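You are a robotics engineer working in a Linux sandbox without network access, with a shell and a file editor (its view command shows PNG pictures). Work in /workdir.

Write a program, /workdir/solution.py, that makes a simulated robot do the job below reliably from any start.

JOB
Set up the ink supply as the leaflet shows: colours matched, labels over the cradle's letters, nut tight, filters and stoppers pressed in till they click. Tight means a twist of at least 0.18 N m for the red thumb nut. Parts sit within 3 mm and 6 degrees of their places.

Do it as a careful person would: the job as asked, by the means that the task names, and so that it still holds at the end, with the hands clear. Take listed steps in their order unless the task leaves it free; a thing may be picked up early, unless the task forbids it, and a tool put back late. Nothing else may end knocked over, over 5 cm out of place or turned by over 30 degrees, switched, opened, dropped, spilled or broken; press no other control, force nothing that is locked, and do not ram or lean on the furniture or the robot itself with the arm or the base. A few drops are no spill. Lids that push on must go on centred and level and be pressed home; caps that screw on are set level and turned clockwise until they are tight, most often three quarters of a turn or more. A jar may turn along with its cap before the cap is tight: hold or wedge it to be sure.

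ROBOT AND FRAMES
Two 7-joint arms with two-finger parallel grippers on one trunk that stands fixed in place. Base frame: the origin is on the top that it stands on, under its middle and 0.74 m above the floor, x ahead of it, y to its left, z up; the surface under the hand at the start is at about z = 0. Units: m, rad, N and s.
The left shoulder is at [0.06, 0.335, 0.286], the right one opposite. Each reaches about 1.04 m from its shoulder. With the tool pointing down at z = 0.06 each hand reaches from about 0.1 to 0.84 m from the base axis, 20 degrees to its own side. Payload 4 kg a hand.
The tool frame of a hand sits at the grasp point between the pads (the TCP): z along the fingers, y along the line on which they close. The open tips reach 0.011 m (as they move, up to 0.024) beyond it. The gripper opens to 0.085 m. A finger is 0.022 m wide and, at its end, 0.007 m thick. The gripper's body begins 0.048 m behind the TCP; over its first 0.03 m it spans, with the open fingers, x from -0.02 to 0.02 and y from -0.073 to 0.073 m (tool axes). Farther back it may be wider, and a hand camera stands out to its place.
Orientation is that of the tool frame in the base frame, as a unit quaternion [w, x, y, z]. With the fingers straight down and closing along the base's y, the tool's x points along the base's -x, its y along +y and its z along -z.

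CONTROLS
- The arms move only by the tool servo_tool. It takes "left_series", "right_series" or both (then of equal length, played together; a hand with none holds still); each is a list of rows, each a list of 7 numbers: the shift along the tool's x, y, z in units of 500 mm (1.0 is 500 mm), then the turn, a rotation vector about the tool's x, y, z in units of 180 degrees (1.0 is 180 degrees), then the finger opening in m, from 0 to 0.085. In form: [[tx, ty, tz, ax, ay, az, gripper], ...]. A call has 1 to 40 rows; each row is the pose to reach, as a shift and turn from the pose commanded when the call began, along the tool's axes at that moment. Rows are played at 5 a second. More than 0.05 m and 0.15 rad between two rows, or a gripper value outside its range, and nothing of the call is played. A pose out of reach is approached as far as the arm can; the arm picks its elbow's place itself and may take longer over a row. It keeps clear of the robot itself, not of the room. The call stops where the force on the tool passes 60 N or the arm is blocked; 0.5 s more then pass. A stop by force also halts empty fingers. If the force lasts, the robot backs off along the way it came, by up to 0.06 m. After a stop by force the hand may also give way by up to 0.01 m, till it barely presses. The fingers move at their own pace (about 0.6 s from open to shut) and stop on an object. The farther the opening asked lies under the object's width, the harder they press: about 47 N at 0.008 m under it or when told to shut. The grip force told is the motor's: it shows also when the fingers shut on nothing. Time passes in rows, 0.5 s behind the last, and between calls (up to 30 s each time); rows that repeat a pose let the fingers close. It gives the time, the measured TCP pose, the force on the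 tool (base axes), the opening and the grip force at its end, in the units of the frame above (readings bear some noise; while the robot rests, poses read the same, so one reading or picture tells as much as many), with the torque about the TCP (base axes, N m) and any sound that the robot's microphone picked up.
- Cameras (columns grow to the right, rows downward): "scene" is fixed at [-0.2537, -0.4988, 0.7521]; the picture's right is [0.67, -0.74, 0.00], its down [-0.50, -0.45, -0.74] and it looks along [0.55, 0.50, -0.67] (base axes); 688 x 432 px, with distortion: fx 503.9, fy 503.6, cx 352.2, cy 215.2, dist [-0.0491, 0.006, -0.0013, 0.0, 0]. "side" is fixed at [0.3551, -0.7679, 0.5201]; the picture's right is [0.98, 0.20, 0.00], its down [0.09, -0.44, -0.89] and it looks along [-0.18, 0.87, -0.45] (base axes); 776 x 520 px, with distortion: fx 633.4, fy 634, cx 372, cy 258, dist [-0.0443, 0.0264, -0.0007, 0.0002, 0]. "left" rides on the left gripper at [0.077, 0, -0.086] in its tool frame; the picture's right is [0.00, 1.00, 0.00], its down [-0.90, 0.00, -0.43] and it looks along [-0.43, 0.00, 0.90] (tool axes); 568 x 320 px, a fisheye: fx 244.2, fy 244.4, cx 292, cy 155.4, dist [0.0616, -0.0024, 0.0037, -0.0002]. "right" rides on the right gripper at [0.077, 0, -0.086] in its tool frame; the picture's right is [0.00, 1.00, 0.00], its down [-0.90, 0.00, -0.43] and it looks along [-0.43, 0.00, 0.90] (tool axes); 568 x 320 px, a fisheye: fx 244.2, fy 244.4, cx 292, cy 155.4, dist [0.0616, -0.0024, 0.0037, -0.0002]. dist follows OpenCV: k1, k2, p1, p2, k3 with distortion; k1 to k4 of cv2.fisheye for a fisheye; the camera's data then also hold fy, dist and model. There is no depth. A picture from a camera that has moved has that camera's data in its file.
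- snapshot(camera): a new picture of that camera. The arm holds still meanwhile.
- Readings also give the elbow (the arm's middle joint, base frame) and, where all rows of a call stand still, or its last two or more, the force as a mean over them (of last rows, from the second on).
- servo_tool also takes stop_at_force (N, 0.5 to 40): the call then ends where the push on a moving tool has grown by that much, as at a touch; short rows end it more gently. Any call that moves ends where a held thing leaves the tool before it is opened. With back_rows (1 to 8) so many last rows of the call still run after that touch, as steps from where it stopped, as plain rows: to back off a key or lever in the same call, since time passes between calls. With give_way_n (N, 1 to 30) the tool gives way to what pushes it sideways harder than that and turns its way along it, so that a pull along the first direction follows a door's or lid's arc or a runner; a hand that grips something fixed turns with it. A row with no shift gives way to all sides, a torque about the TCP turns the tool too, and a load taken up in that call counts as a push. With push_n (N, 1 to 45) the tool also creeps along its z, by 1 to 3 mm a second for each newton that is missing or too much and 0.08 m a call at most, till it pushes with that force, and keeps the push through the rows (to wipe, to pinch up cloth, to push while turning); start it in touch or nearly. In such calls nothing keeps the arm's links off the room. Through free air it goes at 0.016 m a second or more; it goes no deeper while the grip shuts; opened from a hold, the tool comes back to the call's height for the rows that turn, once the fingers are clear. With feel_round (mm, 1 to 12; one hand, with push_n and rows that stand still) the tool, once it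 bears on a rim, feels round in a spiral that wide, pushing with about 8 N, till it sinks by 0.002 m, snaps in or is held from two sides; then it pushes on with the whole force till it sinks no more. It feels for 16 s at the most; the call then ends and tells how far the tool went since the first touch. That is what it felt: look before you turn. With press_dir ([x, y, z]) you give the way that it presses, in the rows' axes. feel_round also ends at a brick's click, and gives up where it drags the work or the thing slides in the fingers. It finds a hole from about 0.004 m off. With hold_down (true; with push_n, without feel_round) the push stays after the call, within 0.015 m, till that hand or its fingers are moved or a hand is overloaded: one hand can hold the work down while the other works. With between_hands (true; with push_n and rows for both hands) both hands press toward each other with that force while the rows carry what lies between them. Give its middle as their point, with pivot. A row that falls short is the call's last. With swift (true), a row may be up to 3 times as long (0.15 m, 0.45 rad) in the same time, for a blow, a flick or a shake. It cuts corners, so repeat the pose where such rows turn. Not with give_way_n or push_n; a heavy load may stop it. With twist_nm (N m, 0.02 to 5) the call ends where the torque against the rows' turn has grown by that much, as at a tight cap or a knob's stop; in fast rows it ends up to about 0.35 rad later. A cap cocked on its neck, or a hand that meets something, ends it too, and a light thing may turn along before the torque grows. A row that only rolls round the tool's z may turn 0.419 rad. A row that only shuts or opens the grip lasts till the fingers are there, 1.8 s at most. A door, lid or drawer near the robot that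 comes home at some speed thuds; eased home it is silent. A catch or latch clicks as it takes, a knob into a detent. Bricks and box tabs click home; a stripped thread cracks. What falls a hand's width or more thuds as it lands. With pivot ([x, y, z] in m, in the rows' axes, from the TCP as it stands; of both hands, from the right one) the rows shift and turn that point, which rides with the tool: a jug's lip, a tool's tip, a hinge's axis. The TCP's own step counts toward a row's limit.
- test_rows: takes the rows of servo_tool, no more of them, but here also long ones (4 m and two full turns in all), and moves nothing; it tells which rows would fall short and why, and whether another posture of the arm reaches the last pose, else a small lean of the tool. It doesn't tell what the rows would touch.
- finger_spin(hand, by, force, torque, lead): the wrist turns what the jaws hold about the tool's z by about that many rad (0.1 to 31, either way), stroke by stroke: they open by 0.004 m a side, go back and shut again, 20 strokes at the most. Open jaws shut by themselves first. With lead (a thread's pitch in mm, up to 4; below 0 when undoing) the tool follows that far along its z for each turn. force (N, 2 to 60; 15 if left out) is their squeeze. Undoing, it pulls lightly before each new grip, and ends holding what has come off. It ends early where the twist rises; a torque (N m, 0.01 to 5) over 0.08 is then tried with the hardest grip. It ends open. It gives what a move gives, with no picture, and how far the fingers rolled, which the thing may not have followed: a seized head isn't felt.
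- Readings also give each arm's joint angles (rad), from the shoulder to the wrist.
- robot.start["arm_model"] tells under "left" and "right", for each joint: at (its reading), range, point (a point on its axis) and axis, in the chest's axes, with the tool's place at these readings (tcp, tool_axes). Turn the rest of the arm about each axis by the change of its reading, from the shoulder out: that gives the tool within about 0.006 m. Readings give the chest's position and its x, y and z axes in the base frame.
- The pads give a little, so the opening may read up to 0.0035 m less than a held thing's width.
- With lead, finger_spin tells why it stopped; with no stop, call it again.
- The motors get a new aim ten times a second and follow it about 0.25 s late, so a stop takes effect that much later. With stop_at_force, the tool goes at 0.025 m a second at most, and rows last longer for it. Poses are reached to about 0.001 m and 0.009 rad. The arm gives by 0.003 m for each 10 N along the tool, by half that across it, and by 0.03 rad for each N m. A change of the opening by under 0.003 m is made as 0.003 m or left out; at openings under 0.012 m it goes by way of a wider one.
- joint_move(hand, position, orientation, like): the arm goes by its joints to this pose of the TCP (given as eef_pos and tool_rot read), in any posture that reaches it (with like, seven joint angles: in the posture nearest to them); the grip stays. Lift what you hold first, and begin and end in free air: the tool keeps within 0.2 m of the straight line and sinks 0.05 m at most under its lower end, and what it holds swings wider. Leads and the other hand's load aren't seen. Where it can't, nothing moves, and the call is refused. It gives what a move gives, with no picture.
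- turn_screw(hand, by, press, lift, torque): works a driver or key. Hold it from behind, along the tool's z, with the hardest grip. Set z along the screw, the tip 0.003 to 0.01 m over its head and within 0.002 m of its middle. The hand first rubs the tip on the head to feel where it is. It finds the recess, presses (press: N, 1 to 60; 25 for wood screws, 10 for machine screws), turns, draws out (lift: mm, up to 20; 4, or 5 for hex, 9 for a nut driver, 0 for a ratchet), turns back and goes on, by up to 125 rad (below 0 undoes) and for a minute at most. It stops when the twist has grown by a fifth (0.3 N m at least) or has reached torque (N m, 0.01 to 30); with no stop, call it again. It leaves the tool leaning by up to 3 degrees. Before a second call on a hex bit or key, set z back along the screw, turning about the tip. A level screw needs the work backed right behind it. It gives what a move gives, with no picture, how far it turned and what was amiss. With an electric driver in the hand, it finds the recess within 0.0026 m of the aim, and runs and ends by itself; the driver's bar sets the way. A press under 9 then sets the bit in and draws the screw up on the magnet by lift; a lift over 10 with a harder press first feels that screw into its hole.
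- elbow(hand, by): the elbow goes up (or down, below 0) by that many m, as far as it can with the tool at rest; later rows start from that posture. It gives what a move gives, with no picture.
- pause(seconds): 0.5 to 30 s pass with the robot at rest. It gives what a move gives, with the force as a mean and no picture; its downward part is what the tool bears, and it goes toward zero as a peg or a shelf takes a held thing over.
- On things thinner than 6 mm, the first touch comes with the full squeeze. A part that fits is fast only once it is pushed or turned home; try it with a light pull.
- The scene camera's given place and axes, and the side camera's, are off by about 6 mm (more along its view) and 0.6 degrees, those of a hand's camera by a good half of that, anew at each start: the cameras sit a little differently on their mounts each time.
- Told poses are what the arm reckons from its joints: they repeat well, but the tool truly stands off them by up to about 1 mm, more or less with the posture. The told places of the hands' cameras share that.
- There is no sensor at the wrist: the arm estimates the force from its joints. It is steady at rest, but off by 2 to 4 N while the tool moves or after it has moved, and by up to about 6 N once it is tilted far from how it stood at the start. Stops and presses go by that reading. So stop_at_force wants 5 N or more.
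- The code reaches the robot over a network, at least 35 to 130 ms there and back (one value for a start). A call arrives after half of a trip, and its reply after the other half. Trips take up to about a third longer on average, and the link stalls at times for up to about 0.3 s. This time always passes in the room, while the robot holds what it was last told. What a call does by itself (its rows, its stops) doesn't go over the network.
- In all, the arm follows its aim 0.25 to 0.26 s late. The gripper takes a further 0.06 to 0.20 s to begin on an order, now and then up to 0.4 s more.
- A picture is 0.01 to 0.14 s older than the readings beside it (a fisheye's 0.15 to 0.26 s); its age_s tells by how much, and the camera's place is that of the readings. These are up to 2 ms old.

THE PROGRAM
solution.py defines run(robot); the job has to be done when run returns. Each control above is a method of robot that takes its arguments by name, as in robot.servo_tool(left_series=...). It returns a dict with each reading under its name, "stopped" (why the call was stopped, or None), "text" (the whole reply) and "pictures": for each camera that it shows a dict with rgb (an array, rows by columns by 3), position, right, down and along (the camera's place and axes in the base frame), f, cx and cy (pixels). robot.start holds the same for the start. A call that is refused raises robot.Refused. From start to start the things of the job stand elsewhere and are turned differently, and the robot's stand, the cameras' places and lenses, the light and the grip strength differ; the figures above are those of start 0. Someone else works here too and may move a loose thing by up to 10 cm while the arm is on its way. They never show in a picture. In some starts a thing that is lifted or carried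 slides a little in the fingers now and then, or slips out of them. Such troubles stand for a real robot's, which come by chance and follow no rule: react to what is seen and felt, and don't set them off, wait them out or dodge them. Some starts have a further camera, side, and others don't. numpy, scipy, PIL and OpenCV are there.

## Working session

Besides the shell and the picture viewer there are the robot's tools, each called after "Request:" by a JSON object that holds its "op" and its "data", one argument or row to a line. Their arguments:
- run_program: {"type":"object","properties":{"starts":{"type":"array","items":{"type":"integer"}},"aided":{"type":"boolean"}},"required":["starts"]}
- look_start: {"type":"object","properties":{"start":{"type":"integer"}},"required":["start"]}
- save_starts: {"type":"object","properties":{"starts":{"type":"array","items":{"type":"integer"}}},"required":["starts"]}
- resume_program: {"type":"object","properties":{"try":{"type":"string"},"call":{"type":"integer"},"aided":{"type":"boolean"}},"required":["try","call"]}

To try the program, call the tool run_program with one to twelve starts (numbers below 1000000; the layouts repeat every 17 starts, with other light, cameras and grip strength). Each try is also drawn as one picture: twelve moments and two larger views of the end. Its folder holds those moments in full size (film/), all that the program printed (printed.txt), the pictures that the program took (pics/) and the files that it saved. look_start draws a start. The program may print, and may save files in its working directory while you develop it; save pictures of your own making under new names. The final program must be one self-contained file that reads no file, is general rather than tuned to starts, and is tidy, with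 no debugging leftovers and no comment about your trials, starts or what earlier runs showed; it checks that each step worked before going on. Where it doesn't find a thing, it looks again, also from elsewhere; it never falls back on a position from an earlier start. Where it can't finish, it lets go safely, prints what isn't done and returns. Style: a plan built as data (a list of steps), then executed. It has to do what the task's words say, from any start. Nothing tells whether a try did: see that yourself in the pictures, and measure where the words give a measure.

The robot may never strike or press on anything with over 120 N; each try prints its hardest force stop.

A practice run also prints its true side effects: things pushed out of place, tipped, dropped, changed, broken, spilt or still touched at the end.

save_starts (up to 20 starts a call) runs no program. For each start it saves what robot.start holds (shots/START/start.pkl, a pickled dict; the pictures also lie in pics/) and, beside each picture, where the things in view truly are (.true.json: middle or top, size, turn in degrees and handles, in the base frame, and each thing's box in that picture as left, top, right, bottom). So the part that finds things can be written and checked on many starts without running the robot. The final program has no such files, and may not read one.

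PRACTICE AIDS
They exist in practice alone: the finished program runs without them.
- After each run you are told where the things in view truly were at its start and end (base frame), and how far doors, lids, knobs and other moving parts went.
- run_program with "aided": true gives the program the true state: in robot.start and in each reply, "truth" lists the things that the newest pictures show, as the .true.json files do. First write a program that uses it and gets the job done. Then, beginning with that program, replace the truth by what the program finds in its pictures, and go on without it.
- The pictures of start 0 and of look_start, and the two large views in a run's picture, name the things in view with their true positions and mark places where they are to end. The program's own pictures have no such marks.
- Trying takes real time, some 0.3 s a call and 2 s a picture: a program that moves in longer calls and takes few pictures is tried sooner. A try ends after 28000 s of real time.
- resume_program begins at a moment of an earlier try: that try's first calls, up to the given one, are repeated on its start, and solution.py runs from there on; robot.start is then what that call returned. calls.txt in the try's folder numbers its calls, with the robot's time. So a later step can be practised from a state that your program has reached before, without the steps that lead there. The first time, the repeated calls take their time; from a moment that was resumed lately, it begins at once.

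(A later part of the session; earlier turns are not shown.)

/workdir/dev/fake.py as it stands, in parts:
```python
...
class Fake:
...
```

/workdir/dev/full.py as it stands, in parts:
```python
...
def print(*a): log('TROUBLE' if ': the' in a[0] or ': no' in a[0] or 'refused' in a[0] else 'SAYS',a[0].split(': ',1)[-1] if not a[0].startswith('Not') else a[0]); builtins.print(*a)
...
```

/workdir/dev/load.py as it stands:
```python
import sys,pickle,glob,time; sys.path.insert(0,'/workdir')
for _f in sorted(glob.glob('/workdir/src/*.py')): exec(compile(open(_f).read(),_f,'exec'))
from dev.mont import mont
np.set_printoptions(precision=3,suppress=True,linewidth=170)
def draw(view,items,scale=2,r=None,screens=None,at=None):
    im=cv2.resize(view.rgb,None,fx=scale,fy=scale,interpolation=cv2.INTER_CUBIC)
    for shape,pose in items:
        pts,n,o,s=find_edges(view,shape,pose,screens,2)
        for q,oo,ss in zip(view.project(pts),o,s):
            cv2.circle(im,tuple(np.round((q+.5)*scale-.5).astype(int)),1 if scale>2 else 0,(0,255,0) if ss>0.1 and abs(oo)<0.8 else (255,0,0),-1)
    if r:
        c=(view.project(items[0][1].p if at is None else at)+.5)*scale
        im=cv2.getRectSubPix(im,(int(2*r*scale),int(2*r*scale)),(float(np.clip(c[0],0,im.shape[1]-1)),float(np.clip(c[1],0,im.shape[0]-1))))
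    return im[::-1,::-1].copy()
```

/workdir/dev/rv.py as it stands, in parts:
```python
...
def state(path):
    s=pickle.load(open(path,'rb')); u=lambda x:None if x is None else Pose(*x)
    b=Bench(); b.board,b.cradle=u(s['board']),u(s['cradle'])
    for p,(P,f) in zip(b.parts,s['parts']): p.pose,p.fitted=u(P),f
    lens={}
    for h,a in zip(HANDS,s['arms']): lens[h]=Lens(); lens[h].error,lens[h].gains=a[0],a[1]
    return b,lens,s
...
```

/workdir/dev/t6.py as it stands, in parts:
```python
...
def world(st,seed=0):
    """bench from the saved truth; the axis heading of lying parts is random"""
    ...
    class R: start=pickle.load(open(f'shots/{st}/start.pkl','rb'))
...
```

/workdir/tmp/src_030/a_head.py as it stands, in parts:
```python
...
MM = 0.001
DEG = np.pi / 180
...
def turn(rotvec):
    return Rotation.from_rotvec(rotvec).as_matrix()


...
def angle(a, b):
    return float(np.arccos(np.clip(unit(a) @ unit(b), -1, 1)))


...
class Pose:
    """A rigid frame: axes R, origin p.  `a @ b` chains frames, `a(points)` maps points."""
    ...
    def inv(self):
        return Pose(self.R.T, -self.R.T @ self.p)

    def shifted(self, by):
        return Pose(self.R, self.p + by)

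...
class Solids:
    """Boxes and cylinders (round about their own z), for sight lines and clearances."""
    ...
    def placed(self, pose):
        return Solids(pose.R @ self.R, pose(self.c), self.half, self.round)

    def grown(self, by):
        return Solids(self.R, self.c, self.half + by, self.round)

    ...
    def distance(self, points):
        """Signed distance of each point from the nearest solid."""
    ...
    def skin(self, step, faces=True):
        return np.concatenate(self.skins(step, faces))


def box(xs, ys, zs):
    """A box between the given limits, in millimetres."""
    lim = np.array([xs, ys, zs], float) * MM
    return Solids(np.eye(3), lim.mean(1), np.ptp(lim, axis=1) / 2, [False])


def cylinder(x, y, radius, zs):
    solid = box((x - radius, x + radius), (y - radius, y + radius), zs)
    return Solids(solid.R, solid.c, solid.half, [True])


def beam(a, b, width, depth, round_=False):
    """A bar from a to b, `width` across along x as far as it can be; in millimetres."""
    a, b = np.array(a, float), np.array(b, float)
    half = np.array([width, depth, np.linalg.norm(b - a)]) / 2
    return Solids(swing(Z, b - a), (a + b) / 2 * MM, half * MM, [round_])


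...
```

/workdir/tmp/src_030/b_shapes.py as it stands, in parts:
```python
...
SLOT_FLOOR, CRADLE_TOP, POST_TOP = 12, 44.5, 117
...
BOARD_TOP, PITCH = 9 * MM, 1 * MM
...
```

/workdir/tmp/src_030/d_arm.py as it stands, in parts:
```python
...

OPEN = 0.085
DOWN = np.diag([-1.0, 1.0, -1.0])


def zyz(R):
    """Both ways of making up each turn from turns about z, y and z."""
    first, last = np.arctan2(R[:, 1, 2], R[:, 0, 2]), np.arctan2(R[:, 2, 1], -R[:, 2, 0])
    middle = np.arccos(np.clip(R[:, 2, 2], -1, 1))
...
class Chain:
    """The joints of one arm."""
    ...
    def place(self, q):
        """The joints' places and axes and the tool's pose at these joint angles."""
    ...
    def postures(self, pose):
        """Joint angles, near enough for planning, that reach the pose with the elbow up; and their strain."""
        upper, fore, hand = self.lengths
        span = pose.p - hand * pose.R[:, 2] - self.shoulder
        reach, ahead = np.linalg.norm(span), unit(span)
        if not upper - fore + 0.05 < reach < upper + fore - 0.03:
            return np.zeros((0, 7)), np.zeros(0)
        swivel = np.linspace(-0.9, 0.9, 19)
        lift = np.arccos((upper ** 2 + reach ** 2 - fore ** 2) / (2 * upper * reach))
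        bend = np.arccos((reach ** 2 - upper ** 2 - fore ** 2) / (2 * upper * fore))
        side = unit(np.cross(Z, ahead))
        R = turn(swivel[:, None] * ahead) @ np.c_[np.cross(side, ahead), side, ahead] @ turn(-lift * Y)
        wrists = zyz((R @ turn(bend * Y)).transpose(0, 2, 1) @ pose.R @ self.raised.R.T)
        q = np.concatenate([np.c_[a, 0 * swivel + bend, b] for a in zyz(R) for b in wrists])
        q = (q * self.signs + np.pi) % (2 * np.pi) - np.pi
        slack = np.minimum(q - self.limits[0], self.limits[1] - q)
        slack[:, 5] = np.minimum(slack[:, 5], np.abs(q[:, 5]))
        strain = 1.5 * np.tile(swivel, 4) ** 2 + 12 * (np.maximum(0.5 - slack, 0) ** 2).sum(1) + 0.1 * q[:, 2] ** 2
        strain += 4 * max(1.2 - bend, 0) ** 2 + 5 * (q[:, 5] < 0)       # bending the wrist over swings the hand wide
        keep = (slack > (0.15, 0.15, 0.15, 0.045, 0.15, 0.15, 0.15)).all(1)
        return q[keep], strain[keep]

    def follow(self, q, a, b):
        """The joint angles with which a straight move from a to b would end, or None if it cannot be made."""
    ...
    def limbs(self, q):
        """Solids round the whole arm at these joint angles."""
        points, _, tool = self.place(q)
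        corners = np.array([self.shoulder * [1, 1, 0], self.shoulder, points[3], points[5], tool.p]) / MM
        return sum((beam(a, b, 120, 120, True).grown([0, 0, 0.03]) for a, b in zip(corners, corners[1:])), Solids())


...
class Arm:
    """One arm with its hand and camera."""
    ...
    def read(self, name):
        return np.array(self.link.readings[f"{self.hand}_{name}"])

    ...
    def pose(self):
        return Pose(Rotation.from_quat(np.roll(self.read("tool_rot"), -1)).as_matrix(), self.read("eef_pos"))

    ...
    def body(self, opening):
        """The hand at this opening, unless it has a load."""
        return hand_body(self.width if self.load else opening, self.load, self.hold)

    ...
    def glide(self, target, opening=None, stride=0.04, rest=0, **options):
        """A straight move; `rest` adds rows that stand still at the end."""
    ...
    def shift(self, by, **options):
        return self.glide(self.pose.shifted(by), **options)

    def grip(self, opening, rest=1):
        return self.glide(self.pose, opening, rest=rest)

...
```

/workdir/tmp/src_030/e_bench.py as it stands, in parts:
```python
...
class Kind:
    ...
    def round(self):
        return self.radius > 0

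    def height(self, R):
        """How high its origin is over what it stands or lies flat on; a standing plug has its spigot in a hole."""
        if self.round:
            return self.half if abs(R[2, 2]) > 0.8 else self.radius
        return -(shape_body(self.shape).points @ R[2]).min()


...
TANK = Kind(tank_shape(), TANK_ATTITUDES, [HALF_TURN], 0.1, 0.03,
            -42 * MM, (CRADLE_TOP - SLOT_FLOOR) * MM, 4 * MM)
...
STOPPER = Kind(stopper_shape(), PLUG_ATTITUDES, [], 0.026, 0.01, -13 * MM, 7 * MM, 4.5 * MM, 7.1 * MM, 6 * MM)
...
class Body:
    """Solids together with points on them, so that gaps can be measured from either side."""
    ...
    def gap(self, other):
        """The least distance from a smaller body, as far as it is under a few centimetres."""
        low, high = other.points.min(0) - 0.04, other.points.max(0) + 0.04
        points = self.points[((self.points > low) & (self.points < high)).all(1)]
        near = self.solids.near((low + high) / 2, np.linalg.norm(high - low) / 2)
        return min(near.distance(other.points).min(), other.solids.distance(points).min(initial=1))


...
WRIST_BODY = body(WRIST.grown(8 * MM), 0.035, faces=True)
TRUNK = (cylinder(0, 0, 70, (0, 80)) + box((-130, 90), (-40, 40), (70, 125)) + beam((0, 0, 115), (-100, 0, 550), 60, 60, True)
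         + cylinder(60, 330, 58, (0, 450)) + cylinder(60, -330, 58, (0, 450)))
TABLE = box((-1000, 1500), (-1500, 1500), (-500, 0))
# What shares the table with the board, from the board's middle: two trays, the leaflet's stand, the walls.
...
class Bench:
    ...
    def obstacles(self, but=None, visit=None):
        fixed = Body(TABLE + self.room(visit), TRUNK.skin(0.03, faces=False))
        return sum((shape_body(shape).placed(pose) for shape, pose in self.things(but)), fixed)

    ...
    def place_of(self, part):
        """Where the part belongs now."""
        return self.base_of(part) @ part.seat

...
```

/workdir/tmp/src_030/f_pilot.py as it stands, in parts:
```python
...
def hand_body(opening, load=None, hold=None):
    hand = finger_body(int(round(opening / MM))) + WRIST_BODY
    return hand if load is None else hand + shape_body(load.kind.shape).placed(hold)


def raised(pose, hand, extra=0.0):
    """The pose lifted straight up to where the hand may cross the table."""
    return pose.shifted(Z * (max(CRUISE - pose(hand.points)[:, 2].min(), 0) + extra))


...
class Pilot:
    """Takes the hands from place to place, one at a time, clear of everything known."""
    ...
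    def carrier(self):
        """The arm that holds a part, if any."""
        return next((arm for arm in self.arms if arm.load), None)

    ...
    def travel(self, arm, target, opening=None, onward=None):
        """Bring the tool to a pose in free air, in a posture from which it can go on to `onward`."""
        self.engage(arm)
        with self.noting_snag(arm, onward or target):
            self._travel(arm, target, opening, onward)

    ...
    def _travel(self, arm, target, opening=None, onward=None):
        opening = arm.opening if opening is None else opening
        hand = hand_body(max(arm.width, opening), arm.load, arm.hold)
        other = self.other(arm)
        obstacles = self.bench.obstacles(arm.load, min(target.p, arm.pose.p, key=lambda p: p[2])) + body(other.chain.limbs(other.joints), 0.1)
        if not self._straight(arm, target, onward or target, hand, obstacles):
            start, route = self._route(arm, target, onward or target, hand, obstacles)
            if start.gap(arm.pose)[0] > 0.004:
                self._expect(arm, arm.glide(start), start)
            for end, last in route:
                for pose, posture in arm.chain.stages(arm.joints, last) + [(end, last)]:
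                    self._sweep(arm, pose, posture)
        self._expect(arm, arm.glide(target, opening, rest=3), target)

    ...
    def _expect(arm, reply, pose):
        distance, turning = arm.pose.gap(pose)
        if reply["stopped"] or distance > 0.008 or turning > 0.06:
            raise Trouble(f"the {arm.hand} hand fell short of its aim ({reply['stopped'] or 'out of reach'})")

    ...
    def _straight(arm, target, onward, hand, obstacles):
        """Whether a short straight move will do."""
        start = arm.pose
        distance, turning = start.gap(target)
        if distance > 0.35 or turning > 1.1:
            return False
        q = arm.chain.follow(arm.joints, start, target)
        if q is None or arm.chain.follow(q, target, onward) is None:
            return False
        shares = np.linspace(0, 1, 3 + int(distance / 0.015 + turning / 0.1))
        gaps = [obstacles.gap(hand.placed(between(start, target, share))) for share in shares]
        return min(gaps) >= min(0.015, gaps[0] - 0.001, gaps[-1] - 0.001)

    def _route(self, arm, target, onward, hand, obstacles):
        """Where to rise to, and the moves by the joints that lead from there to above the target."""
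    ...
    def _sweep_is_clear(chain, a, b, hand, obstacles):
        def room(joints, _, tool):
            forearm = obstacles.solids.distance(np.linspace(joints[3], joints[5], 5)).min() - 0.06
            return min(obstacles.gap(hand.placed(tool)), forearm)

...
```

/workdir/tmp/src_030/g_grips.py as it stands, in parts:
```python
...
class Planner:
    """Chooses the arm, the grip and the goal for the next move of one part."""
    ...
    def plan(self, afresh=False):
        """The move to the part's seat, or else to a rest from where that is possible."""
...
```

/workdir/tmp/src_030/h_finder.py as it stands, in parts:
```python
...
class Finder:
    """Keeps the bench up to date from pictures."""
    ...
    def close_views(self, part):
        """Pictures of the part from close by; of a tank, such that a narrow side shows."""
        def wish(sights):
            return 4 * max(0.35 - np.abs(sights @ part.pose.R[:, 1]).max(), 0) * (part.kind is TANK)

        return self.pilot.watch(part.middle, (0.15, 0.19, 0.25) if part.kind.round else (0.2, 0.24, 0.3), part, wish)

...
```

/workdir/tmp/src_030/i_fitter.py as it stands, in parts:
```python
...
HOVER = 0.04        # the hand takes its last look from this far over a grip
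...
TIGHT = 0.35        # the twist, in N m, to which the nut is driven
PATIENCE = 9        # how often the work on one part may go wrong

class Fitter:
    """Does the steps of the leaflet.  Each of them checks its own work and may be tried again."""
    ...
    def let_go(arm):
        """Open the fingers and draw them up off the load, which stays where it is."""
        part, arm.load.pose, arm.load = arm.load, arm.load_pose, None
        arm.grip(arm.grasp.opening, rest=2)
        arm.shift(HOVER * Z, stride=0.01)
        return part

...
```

```bash
cd /workdir && cat > /tmp/p1.py <<'EOF'
from dev.sub import sub
sub('d_arm.py',
'''        strain = 1.5 * np.tile(swivel, 4) ** 2 + 12 * (np.maximum(0.5 - slack, 0) ** 2).sum(1) + 0.1 * q[:, 2] ** 2
''','''        forearms = self.shoulder + np.linspace(upper * R[:, :, 2], span, 5)
        room = np.tile(TRUNK.distance(forearms).reshape(5, -1).min(0), 4) - LIMB_RADIUS
        strain = 1.5 * np.tile(swivel, 4) ** 2 + 12 * (np.maximum(0.5 - slack, 0) ** 2).sum(1) + 0.1 * q[:, 2] ** 2
        strain += 50 * np.maximum(0.04 - room, 0)
''',
'''        keep = (slack > (0.15, 0.15, 0.15, 0.045, 0.15, 0.15, 0.15)).all(1)
''','''        keep = (slack > (0.15, 0.15, 0.15, 0.045, 0.15, 0.15, 0.15)).all(1) & (room > 0.01)
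''',
'''OPEN = 0.085
DOWN = np.diag([-1.0, 1.0, -1.0])
''','''OPEN = 0.085
DOWN = np.diag([-1.0, 1.0, -1.0])
LIMB_RADIUS = 0.06
TRUNK = (cylinder(0, 0, 70, (0, 80)) + box((-130, 90), (-40, 40), (70, 125))
         + beam((0, 0, 115), (-100, 0, 550), 60, 60, True)
         + cylinder(60, 330, 58, (0, 450)) + cylinder(60, -330, 58, (0, 450)))
''',
'''        corners = np.array([self.shoulder * [1, 1, 0], self.shoulder, points[3], points[5], tool.p]) / MM
        return sum((beam(a, b, 120, 120, True).grown([0, 0, 0.03]) for a, b in zip(corners, corners[1:])), Solids())
''','''        corners = np.array([self.shoulder, points[3], points[5], tool.p]) / MM
        bones = sum((beam(a, b, 0, 0, True) for a, b in zip(corners, corners[1:])), Solids())
        return bones.grown([LIMB_RADIUS, LIMB_RADIUS, 0.03])
''')
sub('e_bench.py',
'''TRUNK = (cylinder(0, 0, 70, (0, 80)) + box((-130, 90), (-40, 40), (70, 125)) + beam((0, 0, 115), (-100, 0, 550), 60, 60, True)
         + cylinder(60, 330, 58, (0, 450)) + cylinder(60, -330, 58, (0, 450)))
''','',
'''        fixed = Body(TABLE + self.room(visit), TRUNK.skin(0.03, faces=False))
''','''        fixed = Body(TABLE + self.room(visit) + TRUNK.grown(4 * MM), TRUNK.skin(0.03, faces=False))
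''')
sub('f_pilot.py',
'''        opening = arm.opening if opening is None else opening
        hand = hand_body(max(arm.width, opening), arm.load, arm.hold)
        other = self.other(arm)
        obstacles = self.bench.obstacles(arm.load, min(target.p, arm.pose.p, key=lambda p: p[2])) + body(other.chain.limbs(other.joints), 0.1)
        if not self._straight(arm, target, onward or target, hand, obstacles):
            start, route = self._route(arm, target, onward or target, hand, obstacles)
            if start.gap(arm.pose)[0] > 0.004:
                self._expect(arm, arm.glide(start), start)
''','''        opening, other = arm.opening if opening is None else opening, self.other(arm)
        obstacles = self.bench.obstacles(arm.load, min(target.p, arm.pose.p, key=lambda p: p[2]))
        obstacles += body(other.chain.limbs(other.joints), 0.1)
        if not self._straight(arm, target, onward or target, arm.body(max(arm.width, opening)), obstacles):
            start, route = self._route(arm, target, onward or target, arm.body(opening), obstacles)
            if start.gap(arm.pose)[0] > 0.004:
                self._expect(arm, arm.glide(start), start)
            if opening < arm.opening - 0.01:
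                arm.grip(opening)
''',
'''        return min(gaps) >= min(0.015, gaps[0] - 0.001, gaps[-1] - 0.001)
''','''        return min(gaps) >= min(0.015, gaps[0] - 0.001, max(gaps[-1] - 0.001, 0))
''',
'''.min() - 0.06
''','''.min() - LIMB_RADIUS
''')
sub('i_fitter.py','PATIENCE = 9        #','PATIENCE = 12       #')
EOF
PYTHONPATH=. python3 /tmp/p1.py && cat > dev/t70.py <<'EOF'
exec(open('/workdir/dev/load.py').read())
st=pickle.load(open('shots/12/start.pkl','rb'))
c=Chain(st,'left'); P=Pose(turn(Y*0.5)@DOWN,(0.2,-0.16,0.07))
q,s=c.postures(P); print(len(q))
upper,fore,hand=c.lengths
for k in range(0,len(q),4):
    J=c.place(q[k]); print(q[k],s[k].round(2),J[0][3],TRUNK.distance(np.linspace(J[0][3],J[0][5],5)).min().round(3),J[2].gap(P))
t=time.time()
for _ in range(300): c.postures(P)
print((time.time()-t)/300)
EOF
OMP_NUM_THREADS=1 python3 dev/t70.py; ls runs/030_start80 runs/030_start72 | head -80
```

```text
62
[ 0.554  1.141 -1.031  1.379  0.46   1.171  1.657] 1.32 [0.388 0.137 0.466] 0.279 (np.float64(0.01224872670298093), np.float64(0.00021035368611779863))
[ 0.722  0.983 -0.611  1.379  0.05   1.097  1.965] 0.41 [0.326 0.105 0.522] 0.277 (np.float64(0.007588637176317427), np.float64(0.00022076070081309532))
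[ 0.97   0.905 -0.127  1.379 -0.367  1.143  2.282] 0.02 [0.251 0.06  0.546] 0.276 (np.float64(0.002104559684328287), np.float64(0.00023588926143887836))
[ 1.239  0.932  0.375  1.379 -0.736  1.295  2.543] 0.15 [0.176 0.011 0.535] 0.236 (np.float64(0.00468378100156919), np.float64(0.00025131100046144186))
[ 1.451  1.054  0.829  1.379 -1.044  1.52   2.727] 1.16 [ 0.111 -0.035  0.489] 0.166 (np.float64(0.009869167651414283), np.float64(0.0002659764576183252))
[ 0.588  1.096 -0.932  1.379 -2.78  -1.142 -1.412] 6.66 [0.374 0.13  0.483] 0.279 (np.float64(0.010884876822069265), np.float64(0.00024674560024051277))
[ 1.039  0.902  0.     1.379  2.677 -1.173 -0.788] 5.18 [0.232 0.048 0.547] 0.276 (np.float64(0.0008278432715283934), np.float64(0.00018767005175592588))
[ 1.3    0.955  0.495  1.379  2.324 -1.346 -0.545] 5.26 [ 0.158 -0.001  0.526] 0.216 (np.float64(0.006039007315936305), np.float64(0.00016493770679057673))
[ 1.49   1.096  0.932  1.379  2.028 -1.584 -0.381] 6.07 [ 0.098 -0.045  0.473] 0.152 (np.float64(0.011009473337254156), np.float64(0.00015440640106999148))
[-2.515 -1.054  2.313  1.379  0.26   1.12   1.805] 1.27 [0.345 0.104 0.498] 0.256 (np.float64(0.022733479103711353), np.float64(0.0001725126336461649))
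[-2.303 -0.932  2.767  1.379 -0.161  1.106  2.127] 1.44 [0.272 0.068 0.539] 0.253 (np.float64(0.024385315569422403), np.float64(0.00018659619783806434))
[-1.842 -0.955 -2.647  1.379 -0.818  1.346  2.596] 1.06 [ 0.136 -0.007  0.526] 0.195 (np.float64(0.023975474337860656), np.float64(0.00021668485194885256))
[-1.652 -1.096 -2.21   1.379 -1.114  1.584  2.761] 1.98 [ 0.075 -0.047  0.474] 0.13 (np.float64(0.022034877410990177), np.float64(0.00023174576247136922))
[-2.515 -1.054  2.313  1.379 -2.882 -1.12  -1.336] 7.56 [0.345 0.104 0.498] 0.256 (np.float64(0.02218422456953203), np.float64(0.00021895679589638314))
[-1.842 -0.955 -2.647  1.379  2.324 -1.346 -0.545] 6.04 [ 0.136 -0.007  0.526] 0.195 (np.float64(0.02359326493023008), np.float64(0.00016214949247310897))
[-1.652 -1.096 -2.21   1.379  2.028 -1.584 -0.381] 6.47 [ 0.075 -0.047  0.474] 0.13 (np.float64(0.02179543337635338), np.float64(0.00014540787455260754))
0.00027799129486083985
runs/030_start72:
calls.txt
film
film.png
log.pkl
log.txt
pics
printed.txt
s_p0.pkl
s_p1.pkl
s_p10.pkl
s_p11.pkl
s_p12.pkl
s_p13.pkl
s_p2.pkl
s_p3.pkl
s_p4.pkl
s_p5.pkl
s_p6.pkl
s_p7.pkl
s_p8.pkl
s_p9.pkl
s_r118.pkl
s_r644.pkl
s_r693.pkl
s_r702.pkl
s_r711.pkl
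s_survey.pkl
solution.py

runs/030_start80:
calls.txt
film
film.png
log.pkl
log.txt
pics
printed.txt
s_p0.pkl
s_p1.pkl
s_p10.pkl
s_p11.pkl
s_p12.pkl
s_p13.pkl
s_p2.pkl
s_p3.pkl
s_p4.pkl
s_p5.pkl
s_p6.pkl
s_p7.pkl
s_p8.pkl
s_p9.pkl
s_r688.pkl
s_r697.pkl
s_r706.pkl
s_r722.pkl
s_r737.pkl
s_r751.pkl
s_r762.pkl
s_r771.pkl
s_survey.pkl
solution.py
```

```bash
cd /workdir && git status 2>/dev/null | head -3; grep -n "LIMB_RADIUS\|PATIENCE" src/*.py; cat dev/fake.py | head -80
```

```text
src/d_arm.py:6:LIMB_RADIUS = 0.06
src/d_arm.py:64:        room = np.tile(TRUNK.distance(forearms).reshape(5, -1).min(0), 4) - LIMB_RADIUS
src/d_arm.py:97:        return bones.grown([LIMB_RADIUS, LIMB_RADIUS, 0.03])
src/f_pilot.py:170:            forearm = obstacles.solids.distance(np.linspace(joints[3], joints[5], 5)).min() - LIMB_RADIUS
src/i_fitter.py:10:PATIENCE = 12       # how often the work on one part may go wrong
src/i_fitter.py:28:            if self.setbacks[part] > PATIENCE:
# kinematic stand-in for the robot (blank pictures); usage: python3 dev/fake.py START
import sys,os,pickle,numpy as np
class Fake:
    class Refused(Exception): pass
    def __init__(s,st,G):
        s.G=G; s.start=pickle.load(open(f'/workdir/shots/{st}/start.pkl','rb')); s.t=0
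        s.ch={h:G['Chain'](s.start,h) for h in('left','right')}; s.q={h:np.array(s.start[h+'_joint angles']) for h in s.ch}; s.w={h:.085 for h in s.ch}
        s.cmd={h:s.ch[h].place(s.q[h])[2] for h in s.ch}; s.pic=s.start['pictures']; s.start={**s.start,**s.read()}
    def ik(s,h,P,q):
        c=s.ch[h]
        for i in range(30):
            pts,ax,T=c.place(q); e=np.r_[P.p-T.p,.3*s.G['rotvec'](P.R@T.R.T)]
            if np.linalg.norm(e)<1e-5: break
            J=np.c_[np.cross(ax,T.p-pts),.3*ax].T; d=J.T@np.linalg.solve(J@J.T+1e-5*np.eye(6),e)
            q=np.clip(q+d*min(1,.3/np.abs(d).max()),c.limits[0]+.03,c.limits[1]-.03)
        return q
    def read(s,stopped=None):
        from scipy.spatial.transform import Rotation
        r=dict(stopped=stopped,text='',clock=s.t)
        for h,c in s.ch.items():
            T=c.place(s.q[h])[2]
            r.update({h+'_eef_pos':T.p.tolist(),h+'_tool_rot':np.roll(Rotation.from_matrix(T.R).as_quat(),1).tolist(),h+'_joint angles':s.q[h].tolist(),h+'_gripper_width':s.w[h],h+'_ft_force':[0,0,0],h+'_ft_torque':[0,0,0],h+'_mean force':[0,0,0]})
        return r
    def servo_tool(s,left_series=None,right_series=None,**k):
        h='left' if left_series else 'right'; rows=np.array(left_series or right_series); assert 1<=len(rows)<=40
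        d=np.diff(np.r_[np.zeros((1,6)),rows[:,:6]],axis=0)
        if np.linalg.norm(d[:,:3],axis=1).max()*.5>.05 or np.linalg.norm(d[:,3:],axis=1).max()*np.pi>.15 or rows[:,6].max()>.085: raise s.Refused('rows too long')
        for r in rows:
            P=s.cmd[h]@s.G['Pose'](s.G['turn'](r[3:6]*np.pi),r[:3]*.5); s.q[h]=s.ik(h,P,s.q[h]); s.w[h]=r[6]
        s.cmd[h]=s.ch[h].place(s.q[h])[2]; s.t+=.2*len(rows)+.5
        return s.read()
    def joint_move(s,hand,position,orientation,like):
        from scipy.spatial.transform import Rotation
        P=s.G['Pose'](Rotation.from_quat(np.roll(orientation,-1)).as_matrix(),position); q=s.ik(hand,P,np.array(like))
        s.t+=1+np.abs(q-s.q[hand]).max()/.38; s.q[hand]=q; s.cmd[hand]=P; return s.read()
    def snapshot(s,camera):
        C=s.ch[camera].place(s.q[camera])[2]@s.G['CAMERA_MOUNT']
        return dict(pictures={camera:{**s.pic[camera],'rgb':np.full((320,568,3),90,np.uint8),'position':C.p,'right':C.R[:,0],'down':C.R[:,1],'along':C.R[:,2]}})
    def pause(s,**k): return s.read()
    def finger_spin(s,**k): return s.read()
if __name__=='__main__':
    os.makedirs('/workdir/runs/fake',exist_ok=True); os.chdir('/workdir/runs/fake')
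    G={'__name__':'__main__'}; exec(compile(open('/workdir/solution.py').read(),'/workdir/solution.py','exec'),G)
    G['run'](Fake(int(sys.argv[1]),G))
```

```bash
cd /workdir && grep -n -E "located|plan " runs/030_start80/log.txt | sed -n '/6[6-9][0-9] /,$p' | head -20 | cut -c1-220; echo; grep -n -E "located|plan " runs/030_start72/log.txt | awk -F'[][ ]' '$2>620 && $2<730' | cut -c1-220;  grep -n -E "located|plan " runs/030_start82/log.txt | awk -F'[][ ]' '$2>440 && $2<490' | cut -c1-220; ls runs/030_start82/*.pkl
```

```text
876:[686 1802] located magenta stopper [ 127.24 -166.34   16.43] z[-0.98  0.19 -0.  ] yaw -76.0 ERR [ 0.7 -1.   0.4] tilt 91/90
877:[686 1802] plan 1s magenta stopper left cost 2.3 final 1 lean 33 w 14.2+12 goal [194.47   1.97 123.  ] z[0. 0. 1.] yaw -47.8
895:[695 1822] located magenta stopper [ 127.37 -166.18   16.52] z[-0.98  0.2  -0.  ] yaw 65.4 ERR [ 0.8 -0.9  0.5] tilt 91/90
896:[695 1822] plan 1s magenta stopper left cost 3.1 final 1 lean 41 w 14.2+12 goal [194.47   1.97 123.  ] z[0. 0. 1.] yaw -32.8
914:[704 1843] located magenta stopper [ 127.18 -166.51   16.33] z[-0.98  0.19 -0.  ] yaw 65.7 ERR [ 0.6 -1.2  0.3] tilt 91/90
915:[704 1843] plan 1s magenta stopper left cost 4.4 final 1 lean 41 w 14.2+12 goal [194.47   1.97 123.  ] z[0. 0. 1.] yaw -47.8
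933:[713 1863] located magenta stopper [ 127.23 -165.96   16.41] z[-0.98  0.2  -0.  ] yaw 64.1 ERR [ 0.7 -0.6  0.4] tilt 91/90
934:[713 1863] plan 1s magenta stopper right cost 5.1 final 1 lean 33 w 14.2+12 goal [194.47   1.97 123.  ] z[0. 0. 1.] yaw -47.8
959:[735 1926] located magenta stopper [ 127.21 -166.17   16.36] z[-0.98  0.2  -0.  ] yaw 65.7 ERR [ 0.6 -0.9  0.4] tilt 91/90
960:[735 1926] plan 1s magenta stopper left cost 5.2 final 1 lean 41 w 14.2+12 goal [194.47   1.97 123.  ] z[0. 0. 1.] yaw -32.8
978:[744 1946] located magenta stopper [ 127.39 -166.33   16.29] z[-0.98  0.18 -0.  ] yaw 78.3 ERR [ 0.8 -1.   0.3] tilt 91/90
979:[744 1946] plan 1s magenta stopper right cost 5.5 final 1 lean 41 w 14.2+12 goal [194.47   1.97 123.  ] z[0. 0. 1.] yaw -32.8
1004:[760 1992] located magenta stopper [ 127.26 -166.12   16.47] z[-0.98  0.19 -0.  ] yaw -85.4 ERR [ 0.7 -0.8  0.5] tilt 91/90
1005:[760 1992] plan 8s magenta stopper left cost 4.3 final 0 lean 50 w 14.2+12 goal [325.57 -30.63  16.1 ] z[-0.81 -0.59  0.  ] yaw 36.0
1023:[769 2020] located magenta stopper [ 127.3  -166.06   16.64] z[-0.98  0.19 -0.  ] yaw -85.4 ERR [ 0.7 -0.7  0.6] tilt 91/90
1024:[769 2020] plan 8s magenta stopper left cost 4.6 final 0 lean 50 w 14.2+12 goal [325.57 -30.63  16.1 ] z[-0.81 -0.59  0.  ] yaw 36.0
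1042:[778 2049] located magenta stopper [ 127.22 -166.08   16.54] z[-0.98  0.19 -0.  ] yaw 65.4 ERR [ 0.7 -0.8  0.5] tilt 91/90
1043:[778 2049] plan 8s magenta stopper left cost 5.1 final 0 lean 90 w 14.2+12 goal [325.57 -30.63  16.1 ] z[-0.81 -0.59  0.  ] yaw 36.0
1065:[798 2094] located magenta stopper [326.12 -31.15  16.38] z[-0.82 -0.57 -0.  ] yaw -54.9 ERR [ 1.  -1.1  0.4] tilt 91/90
1066:[798 2094] plan 1s magenta stopper left cost 2.3 final 1 lean 41 w 14.2+12 goal [194.44   2.49 123.  ] z[0. 0. 1.] yaw -48.0

832:[642 1635] located yellow stopper [ 104.1  -238.35    7.12] z[ 0.99 -0.11 -0.  ] yaw 154.9 ERR [-0.4 -1.   0.1] tilt 91/90
833:[642 1635] plan 0s yellow stopper left cost 3.5 final 1 lean 41 w 14.2+12 goal [198.74  96.44 123.  ] z[0. 0. 1.] yaw 35.6
848:[648 1648] located magenta stopper [  86.16 -181.77    7.4 ] z[ 0.45  0.89 -0.  ] yaw -29.7 ERR [-0.4 -0.9  0.4] tilt 91/90
849:[648 1648] plan 1s magenta stopper right cost 4.3 final 1 lean 41 w 14.2+12 goal [251.52  53.09 123.  ] z[0. 0. 1.] yaw 35.6
902:[691 1748] located yellow stopper [ 103.95 -238.32    7.35] z[ 0.99 -0.13 -0.  ] yaw -162.8 ERR [-0.5 -0.9  0.4] tilt 91/90
903:[691 1748] plan 1s yellow stopper left cost 5.0 final 1 lean 50 w 14.2+12 goal [199.46  97.46 123.  ] z[0. 0. 1.] yaw 50.6
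921:[700 1764] located yellow stopper [ 104.11 -238.19    7.45] z[ 0.99 -0.14 -0.  ] yaw -98.2 ERR [-0.4 -0.7  0.5] tilt 91/90
922:[700 1764] plan 1s yellow stopper left cost 5.3 final 1 lean 41 w 14.2+12 goal [199.46  97.46 123.  ] z[0. 0. 1.] yaw 35.6
940:[709 1780] located yellow stopper [ 103.99 -238.15    7.33] z[ 0.99 -0.14 -0.  ] yaw 82.1 ERR [-0.5 -0.6  0.3] tilt 91/90
941:[709 1780] plan 1s yellow stopper left cost 5.4 final 1 lean 50 w 14.2+12 goal [199.46  97.46 123.  ] z[0. 0. 1.] yaw 50.6
959:[718 1796] located yellow stopper [ 104.01 -238.15    7.22] z[ 0.99 -0.12 -0.  ] yaw 83.4 ERR [-0.5 -0.7  0.2] tilt 91/90
960:[718 1796] plan 1s yellow stopper right cost 5.7 final 1 lean 41 w 14.2+12 goal [199.46  97.46 123.  ] z[0. 0. 1.] yaw 35.6
616:[463 1187] located black stopper [ 186.75 -353.2     7.18] z[-0.07  1.   -0.  ] yaw -3.2 ERR [-1.  -0.7  0.2] tilt 91/90
617:[463 1187] plan 0s black stopper left cost 4.4 final 1 lean 33 w 14.2+12 goal [ 293.56 -103.34  123.  ] z[0. 0. 1.] yaw 56.0
637:[474 1214] located cyan stopper [ 197.89 -454.51    7.3 ] z[-0. -1. -0.] yaw 179.5 ERR [-0.1  2.   0.3] tilt 91/90
638:[474 1214] plan 0s cyan stopper right cost 4.2 final 1 lean 50 w 14.2+12 goal [ 437.8  -113.48  123.  ] z[0. 0. 1.] yaw 101.0
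runs/030_start82/log.pkl
runs/030_start82/s_p0.pkl
runs/030_start82/s_p1.pkl
runs/030_start82/s_p10.pkl
runs/030_start82/s_p11.pkl
runs/030_start82/s_p12.pkl
runs/030_start82/s_p13.pkl
runs/030_start82/s_p2.pkl
runs/030_start82/s_p3.pkl
runs/030_start82/s_p4.pkl
runs/030_start82/s_p5.pkl
runs/030_start82/s_p6.pkl
runs/030_start82/s_p7.pkl
runs/030_start82/s_p8.pkl
runs/030_start82/s_p9.pkl
runs/030_start82/s_r465.pkl
runs/030_start82/s_survey.pkl
```

```bash
cd /workdir && cat > dev/t71.py <<'EOF'
# planner + router on the kinematic stand-in: python3 dev/t71.py SEED layouts   |  python3 dev/t71.py state RUN/STATE partindex
_argv=list(__import__('sys').argv)
exec(open('/workdir/dev/t6.py').read().split("if __name__")[0])
from dev.fake import Fake
Arm.look=lambda s:type('V',(),{'fingers':Solids()})()
class FK(Fake):
    def servo_tool(s,**k):
        return Fake.servo_tool(s,**k)
def do(pil,b,p):
    s=p.name[:3]+{TANK:'T',STOPPER:'S'}.get(p.kind,'')+':'; F=Finder(pil,b)
    for k in range(9):
        try:
            stage='watch'; F.close_views(p)
            stage='plan'; T=Planner(pil,b,p).plan(); arm=T.arm; tool=T.start@T.grip.tool
            s+='%s%.0f/%.0f'%(T.arm.hand[0],T.cost,angle(T.grip.tool.R[:,2],-Z)/DEG)
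            stage='go'; pil.travel(arm,tool.shifted(HOVER*Z),T.grip.opening,tool); arm.glide(tool,stride=.01); arm.grip(T.grip.width)
            old=p.pose; arm.load,arm.hold,arm.grasp,p.pose=p,T.grip.tool.inv(),T.grip,None; arm.shift(HOVER*Z,stride=.01)
            stage='carry'; tool=T.goal@T.grip.tool
            gap=max(POST_TOP*MM+BOARD_TOP-(T.goal.p[2]+p.kind.foot+p.kind.depth),0)+.012
            pil.travel(arm,tool.shifted(Z*(p.kind.depth+gap if T.final else HOVER)),None,tool); arm.glide(tool,stride=.01)
            Fitter.let_go(arm); p.pose=T.goal
        except Trouble as e:
            s+='[%s %s]'%(stage,str(e)[:18])
            if pil.carrier: pil.carrier.load=None; p.pose=old
            a=pil.active; a.glide(raised(a.pose,a.body(a.opening)),stride=.01)
            continue
        if T.final: break
        s+='>'; p.pose=Pose(T.goal.R,(*T.goal.p[:2],.009+p.kind.height(T.goal.R)))
    p.pose=b.place_of(p); p.fitted=True
    return s
if _argv[1]=='state':
    exec(open('/workdir/dev/rv.py').read().split('\n',1)[1])
    b,lens,s=state('runs/'+_argv[2]); R=FK(0,globals()); pil=Pilot(R,b); pil.crew=[pil.arms[k] for k in s['crew']]
    print([do(pil,b,p) for p in b.parts if not p.fitted])
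else:
  seed=int(_argv[1])
  for st in map(int,_argv[2:]):
    b=world(st,seed); R=FK(st,globals()); pil=Pilot(R,b); t=time.time()
    if st in(1,7,16): pil.crew=pil.arms[1:]
    print(st,' '.join(do(pil,b,p) for p in b.parts),'%.0fs sim %.0f'%(time.time()-t,R.t),flush=True)
EOF
export OMP_NUM_THREADS=1; (python3 dev/t71.py state 030_start80/s_r688.pkl; python3 dev/t71.py state 030_start82/s_r465.pkl ) & python3 dev/t71.py state 030_start72/s_r644.pkl; wait
```

```text
['yelS:l3/41', 'magS:r4/41']
['magS:l3/33[go no clear way for t]l5/33[go no clear way for t]r6/41[go no clear way for t]r6/33[go no clear way for t]l5/90>l2/41']
['blaS:l7/83>l2/41', 'cyaS:r4/50', 'yelS:r8/118>r2/41', 'magS:r3/33']
```

```bash
cd /workdir && cat > dev/t72.py <<'EOF'
import sys; sys.argv=['x','0']
exec(open('/workdir/dev/t71.py').read().split("if _argv[1]")[0])
exec(open('/workdir/dev/rv.py').read().split('\n',1)[1])
b,lens,s=state('runs/030_start80/s_r688.pkl'); R=FK(0,globals()); pil=Pilot(R,b)
_route0=Pilot._route
def _route1(self,arm,target,onward,hand,obstacles):
    try: return _route0(self,arm,target,onward,hand,obstacles)
    except Trouble:
        print('ROUTE',arm.hand,arm.pose.p,arm.joints,'to',target.p,target.R[:,2],'gaps',obstacles.gap(hand.placed(arm.pose)),obstacles.gap(hand.placed(target)))
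        q,s=arm.chain.postures(onward); print(len(q),q[np.argsort(s)[:3]],np.sort(s)[:3])
        for k in np.argsort(s)[:3]:
            J=arm.chain.place(q[k])[0]; L=np.linspace(J[3],J[5],5); top=arm.chain.follow(q[k],onward,raised(target,hand))
            print('forearm',obstacles.solids.distance(L),TRUNK.distance(L),top)
            if top is not None:
                J,_,T=arm.chain.place(top); L=np.linspace(J[3],J[5],5); print('   top',obstacles.solids.distance(L),TRUNK.distance(L),obstacles.gap(hand.placed(T)),L[0],L[-1])
        raise
Pilot._route=_route1
print([do(pil,b,p) for p in b.parts if not p.fitted])
EOF
OMP_NUM_THREADS=1 python3 dev/t72.py
```

```text
ROUTE left [ 0.071 -0.127  0.091] [ 1.648  0.613  0.154  1.78  -0.129  0.758  0.667] to [ 0.112 -0.163  0.074] [ 0.824 -0.156 -0.544] gaps 0.03288612436120033 0.02747610708169561
22 [[ 2.393  1.18   0.646  1.682  0.535  0.758 -2.292]
 [ 2.336  1.144  0.546  1.682  0.66   0.805 -2.391]
 [ 2.445  1.22   0.743  1.682  0.399  0.72  -2.181]] [0.582 0.758 0.79 ]
forearm [0.12  0.104 0.102 0.113 0.1  ] [0.124 0.108 0.106 0.117 0.106] [ 2.525  0.943  0.908  1.69   0.387  0.894 -1.92 ]
   top [0.138 0.093 0.07  0.08  0.117] [0.142 0.097 0.074 0.084 0.121] 0.035132383087528474 [-0.216  0.125  0.529] [-0.146 -0.122  0.347]
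forearm [0.096 0.087 0.092 0.11  0.1  ] [0.1   0.091 0.096 0.114 0.106] [ 2.525  0.943  0.908  1.69   0.387  0.894 -1.92 ]
   top [0.138 0.093 0.07  0.08  0.117] [0.142 0.097 0.074 0.084 0.121] 0.035132383087528474 [-0.216  0.125  0.529] [-0.146 -0.122  0.347]
forearm [0.144 0.121 0.111 0.117 0.1  ] [0.148 0.125 0.115 0.121 0.106] [ 2.525  0.943  0.908  1.69   0.387  0.894 -1.92 ]
   top [0.138 0.093 0.07  0.08  0.117] [0.142 0.097 0.074 0.084 0.121] 0.035132383087528474 [-0.216  0.125  0.529] [-0.146 -0.122  0.347]
ROUTE left [ 0.215 -0.107  0.1  ] [ 1.409  0.616  0.275  1.751 -0.219  0.805  0.541] to [ 0.112 -0.163  0.074] [ 0.824 -0.156 -0.544] gaps 0.05309172221689936 0.02747610708169561
22 [[ 2.393  1.18   0.646  1.682  0.535  0.758 -2.292]
 [ 2.336  1.144  0.546  1.682  0.66   0.805 -2.391]
 [ 2.445  1.22   0.743  1.682  0.399  0.72  -2.181]] [0.582 0.758 0.79 ]
forearm [0.12  0.104 0.102 0.113 0.1  ] [0.124 0.108 0.106 0.117 0.106] [ 2.525  0.943  0.908  1.69   0.387  0.894 -1.92 ]
   top [0.138 0.093 0.07  0.08  0.117] [0.142 0.097 0.074 0.084 0.121] 0.035132383087528474 [-0.216  0.125  0.529] [-0.146 -0.122  0.347]
forearm [0.096 0.087 0.092 0.11  0.1  ] [0.1   0.091 0.096 0.114 0.106] [ 2.525  0.943  0.908  1.69   0.387  0.894 -1.92 ]
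   top [0.138 0.093 0.07  0.08  0.117] [0.142 0.097 0.074 0.084 0.121] 0.035132383087528474 [-0.216  0.125  0.529] [-0.146 -0.122  0.347]
forearm [0.144 0.121 0.111 0.117 0.1  ] [0.148 0.125 0.115 0.121 0.106] [ 2.525  0.943  0.908  1.69   0.387  0.894 -1.92 ]
   top [0.138 0.093 0.07  0.08  0.117] [0.142 0.097 0.074 0.084 0.121] 0.035132383087528474 [-0.216  0.125  0.529] [-0.146 -0.122  0.347]
ROUTE right [ 0.2  -0.72  0.3 ] [-1.229  0.267  0.001  1.568 -0.     1.306  0.689] to [ 0.115 -0.164  0.077] [ 0.742 -0.14  -0.656] gaps 0.11628011234210289 0.015066499196801808
23 [[2.455 0.912 0.25  2.426 0.615 0.593 0.077]
 [2.544 0.935 0.371 2.426 0.483 0.541 0.236]
 [2.627 0.966 0.486 2.426 0.323 0.502 0.421]] [1.939 2.021 2.2  ]
forearm [0.114 0.114 0.114 0.114 0.114] [0.118 0.118 0.118 0.118 0.118] [2.668 0.388 0.51  2.372 0.454 1.105 0.474]
   top [0.242 0.19  0.15  0.12  0.096] [0.247 0.195 0.154 0.124 0.1  ] 0.03864713813313178 [-0.081 -0.251  0.674] [-0.119 -0.118  0.392]
forearm [0.145 0.137 0.129 0.121 0.114] [0.149 0.141 0.133 0.125 0.118] [2.668 0.388 0.51  2.372 0.454 1.105 0.474]
   top [0.242 0.19  0.15  0.12  0.096] [0.247 0.195 0.154 0.124 0.1  ] 0.03864713813313178 [-0.081 -0.251  0.674] [-0.119 -0.118  0.392]
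forearm [0.175 0.16  0.144 0.129 0.114] [0.179 0.164 0.148 0.133 0.118] [2.668 0.388 0.51  2.372 0.454 1.105 0.474]
   top [0.242 0.19  0.15  0.12  0.096] [0.247 0.195 0.154 0.124 0.1  ] 0.03864713813313178 [-0.081 -0.251  0.674] [-0.119 -0.118  0.392]
ROUTE right [ 0.2  -0.72  0.3 ] [-1.229  0.267  0.001  1.568 -0.     1.306  0.689] to [ 0.112 -0.163  0.074] [ 0.824 -0.156 -0.544] gaps 0.11628011234210289 0.02747610708169561
19 [[ 2.74   1.107  0.542  2.327  0.158  0.623 -2.611]
 [ 2.666  1.072  0.441  2.327  0.298  0.646 -2.775]
 [-0.402 -1.107 -2.6    2.327  0.158  0.623 -2.611]] [1.907 2.045 2.166]
forearm [0.231 0.207 0.183 0.158 0.098] [0.235 0.211 0.187 0.162 0.104] [ 2.755  0.562  0.57   2.338  0.412  1.113 -2.667]
   top [0.227 0.179 0.151 0.128 0.111] [0.232 0.183 0.155 0.132 0.115] 0.04156196901796723 [-0.148 -0.238  0.64 ] [-0.148 -0.112  0.352]
forearm [0.201 0.184 0.168 0.151 0.099] [0.205 0.188 0.172 0.155 0.105] [ 2.755  0.562  0.57   2.338  0.412  1.113 -2.667]
   top [0.227 0.179 0.151 0.128 0.111] [0.232 0.183 0.155 0.132 0.115] 0.04156196901796723 [-0.148 -0.238  0.64 ] [-0.148 -0.112  0.352]
forearm [0.253 0.228 0.204 0.18  0.115] [0.257 0.232 0.208 0.184 0.121] [-0.191 -0.66  -2.277  2.338  0.297  1.043 -2.455]
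   top [0.257 0.219 0.199 0.164 0.132] [0.263 0.225 0.203 0.168 0.136] 0.02536013544927862 [-0.2   -0.296  0.615] [-0.155 -0.134  0.35 ]
['magS:l3/33[go no clear way for t]l5/33[go no clear way for t]r6/41[go no clear way for t]r6/33[go no clear way for t]l5/90>l2/41']
```

```bash
cd /workdir && cat > /tmp/p2.py <<'EOF'
from dev.sub import sub
sub('d_arm.py',
'''np.tile(TRUNK.distance(forearms)''','''np.tile(NO_FOREARM.distance(forearms)''',
'''         + cylinder(60, 330, 58, (0, 450)) + cylinder(60, -330, 58, (0, 450)))
''','''         + cylinder(60, 330, 58, (0, 450)) + cylinder(60, -330, 58, (0, 450)))
NO_FOREARM = TRUNK.grown(4 * MM) + box((-600, -100), (-250, 250), (0, 900))     # nor does it reach round the back
''')
EOF
PYTHONPATH=. python3 /tmp/p2.py; export OMP_NUM_THREADS=1; (python3 dev/t71.py state 030_start80/s_r688.pkl; timeout 550 python3 dev/t71.py 0 0 1 2 3 4 5 6 7 ) > tmp/t71a.txt 2>&1 & timeout 570 python3 dev/t71.py 0 8 9 10 11 12 13 14 15 16 > tmp/t71b.txt 2>&1; wait; cat tmp/t71a.txt tmp/t71b.txt
```

```text
['magS:l5/90>l3/41']
0 blaT:r0/0 cyaT:r1/15 yelT:r1/0 magT:r1/15 cla:r0/0 thu:r0/0 fil:l3/41 fil:l7/90>l4/50 fil:l5/50 fil:l11/90>l8/33 blaS:l7/105>l3/41 cyaS:l3/41 yelS:l0/0 magS:l8/77>l3/41 49s sim 619
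1 blaT:r3/0 cyaT:r3/68>r1/15 yelT:r2/0 magT:r3/15 cla:r2/0 thu:r1/0 fil:r7/90>r4/41 fil:r11/90>r8/33 fil:r11/90>r8/33 fil:r8/33 blaS:r7/90>r2/41 cyaS:r7/90>r2/41 yelS:r3/41 magS:r4/33 61s sim 666
2 blaT:r2/15 cyaT:r3/60 yelT:r1/15 magT:r1/0 cla:r0/0 thu:r1/0 fil:l7/77>r3/41 fil:r5/90>r2/41 fil:r3/50 fil:r5/90>r2/41 blaS:r5/50>l3/33 cyaS:r7/90>l3/41 yelS:r13/90>r9/33 magS:r8/62>l3/41 79s sim 834
3 blaT:r0/0 cyaT:r0/0 yelT:r1/0 magT:r1/0 cla:r0/0 thu:l0/0 fil:l4/90>l2/41 fil:r7/90>l2/41 fil:r3/50 fil:r6/90>l2/50 blaS:r8/118>r2/33 cyaS:l8/83>r4/41 yelS:r9/33 magS:r8/104>r4/33 62s sim 724
4 blaT:r0/0 cyaT:l1/15 yelT:r2/15 magT:r1/0 cla:r1/0 thu:r0/0 fil:l1/17 fil:l0/0 fil:l6/50>l3/33 fil:l5/90>l2/50 blaS:l6/90>l3/41 cyaS:l5/90>l3/41 yelS:l9/94[go no clear way for t]l9/104>r4/33 magS:l6/90>l3/41 74s sim 668
5 blaT:r0/0 cyaT:r1/0 yelT:r1/0 magT:r1/15 cla:r0/0 thu:r0/0 fil:r6/90>l3/41 fil:l7/90>r5/33 fil:r7/90>l5/50 fil:l8/90>r5/33 blaS:l7/76>l3/41 cyaS:l2/41 yelS:l0/0 magS:l6/90>l2/41 59s sim 677
6 blaT:r0/0 cyaT:r1/15 yelT:r1/0 magT:r1/15 cla:r0/0 thu:r0/0 fil:r7/130>r2/41 fil:r5/33 fil:r5/90>l3/41 fil:l5/90>l2/41 blaS:l4/33 cyaS:r7/130>r3/41 yelS:l4/41 magS:r5/33 46s sim 683
7 blaT:r1/15 cyaT:r2/30 yelT:r2/15 magT:r2/15 cla:r2/14 thu:r2/0 fil:r6/90>r3/41 fil:r7/33 fil:r5/50 fil:r10/90>r8/33 blaS:r3/41 cyaS:r5/41 yelS:r8/104>r3/41 magS:r2/41 38s sim 575
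8 blaT:l0/0 cyaT:l1/15 yelT:l1/0 magT:l1/0 cla:r0/0 thu:r0/0 fil:r7/86>r2/41 fil:r5/90>r2/41 fil:r5/90>r2/41 fil:r5/90>r2/41 blaS:r8/75>l3/41 cyaS:r4/50 yelS:r9/71>l3/41 magS:r7/50>r5/41 64s sim 789
9 blaT:r1/0 cyaT:r1/0 yelT:r1/0 magT:r1/15 cla:r0/0 thu:r0/0 fil:r1/17 fil:l7/131>l2/50 fil:r6/90>r3/50 fil:r5/50 blaS:r3/41 cyaS:r10/71>r2/41 yelS:r8/105>r2/41 magS:r7/50>r2/41 60s sim 644
10 blaT:l0/0 cyaT:l0/0 yelT:l1/0 magT:l1/15 cla:r0/0 thu:r0/0 fil:r3/50 fil:r3/50 fil:r3/50 fil:r5/90>r2/41 blaS:r8/90>l3/41 cyaS:l4/41 yelS:l4/41[go no clear way for t]l4/41 magS:r8/90>l3/41 45s sim 619
11 blaT:r0/0 cyaT:l0/0 yelT:l1/0 magT:l2/15 cla:r0/0 thu:r0/0 fil:r7/90>l3/41 fil:l5/90>l2/41 fil:r5/41 fil:l3/41 blaS:r7/118>r2/41 cyaS:r5/41 yelS:l7/90>l2/41 magS:l8/118>r3/41 53s sim 740
12 blaT:r0/0 cyaT:l3/30 yelT:l1/0 magT:l4/15 cla:l0/0 thu:l0/0 fil:l1/0 fil:r3/41 fil:r12/90>r9/41 fil:r6/90>r3/33 blaS:l8/62>l3/41 cyaS:l5/50 yelS:l2/41 magS:l5/90>l2/41 54s sim 623
13 blaT:r1/15 cyaT:l1/0 yelT:l1/0 magT:l2/15 cla:r2/0 thu:l1/0 fil:r7/124>r2/50 fil:r2/41 fil:r2/50 fil:l4/50 blaS:r4/41 cyaS:r12/41>r8/33 yelS:l13/118>r8/33 magS:[plan no way of moving t][plan no way of moving t][plan no way of moving t][plan no way of moving t][plan no way of moving t][plan no way of moving t][plan no way of moving t][plan no way of moving t][plan no way of moving t] 99s sim 703
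14 blaT:r1/0 cyaT:r2/45>r0/0 yelT:r1/15 magT:r1/0 cla:r0/0 thu:r0/0 fil:r2/17 fil:r2/50 fil:l6/33 fil:r2/41 blaS:r4/41 cyaS:l4/41 yelS:r8/118>r2/41 magS:r4/33 30s sim 585
15 blaT:r0/0 cyaT:r0/0 yelT:r0/0 magT:r0/0 cla:r0/0 thu:r0/0 fil:l5/50>r3/50 fil:r2/50 fil:r6/90>r2/50 fil:r4/50>r2/33 blaS:l8/105[go no clear way for t]l8/118>l3/41 cyaS:r9/104>l4/41 yelS:r3/41 magS:r10/90>r2/41 65s sim 716
16 blaT:r1/0 cyaT:r2/30 yelT:r2/0 magT:r2/15 cla:r1/14 thu:r1/0 fil:r5/90>r2/50 fil:r5/50 fil:r5/90>r2/50 fil:r7/90>r4/50 blaS:r6/90>r2/41 cyaS:[plan no way of moving t][plan no way of moving t][plan no way of moving t][plan no way of moving t][plan no way of moving t][plan no way of moving t][plan no way of moving t][plan no way of moving t][plan no way of moving t] yelS:r3/33 magS:r3/41 74s sim 597
```

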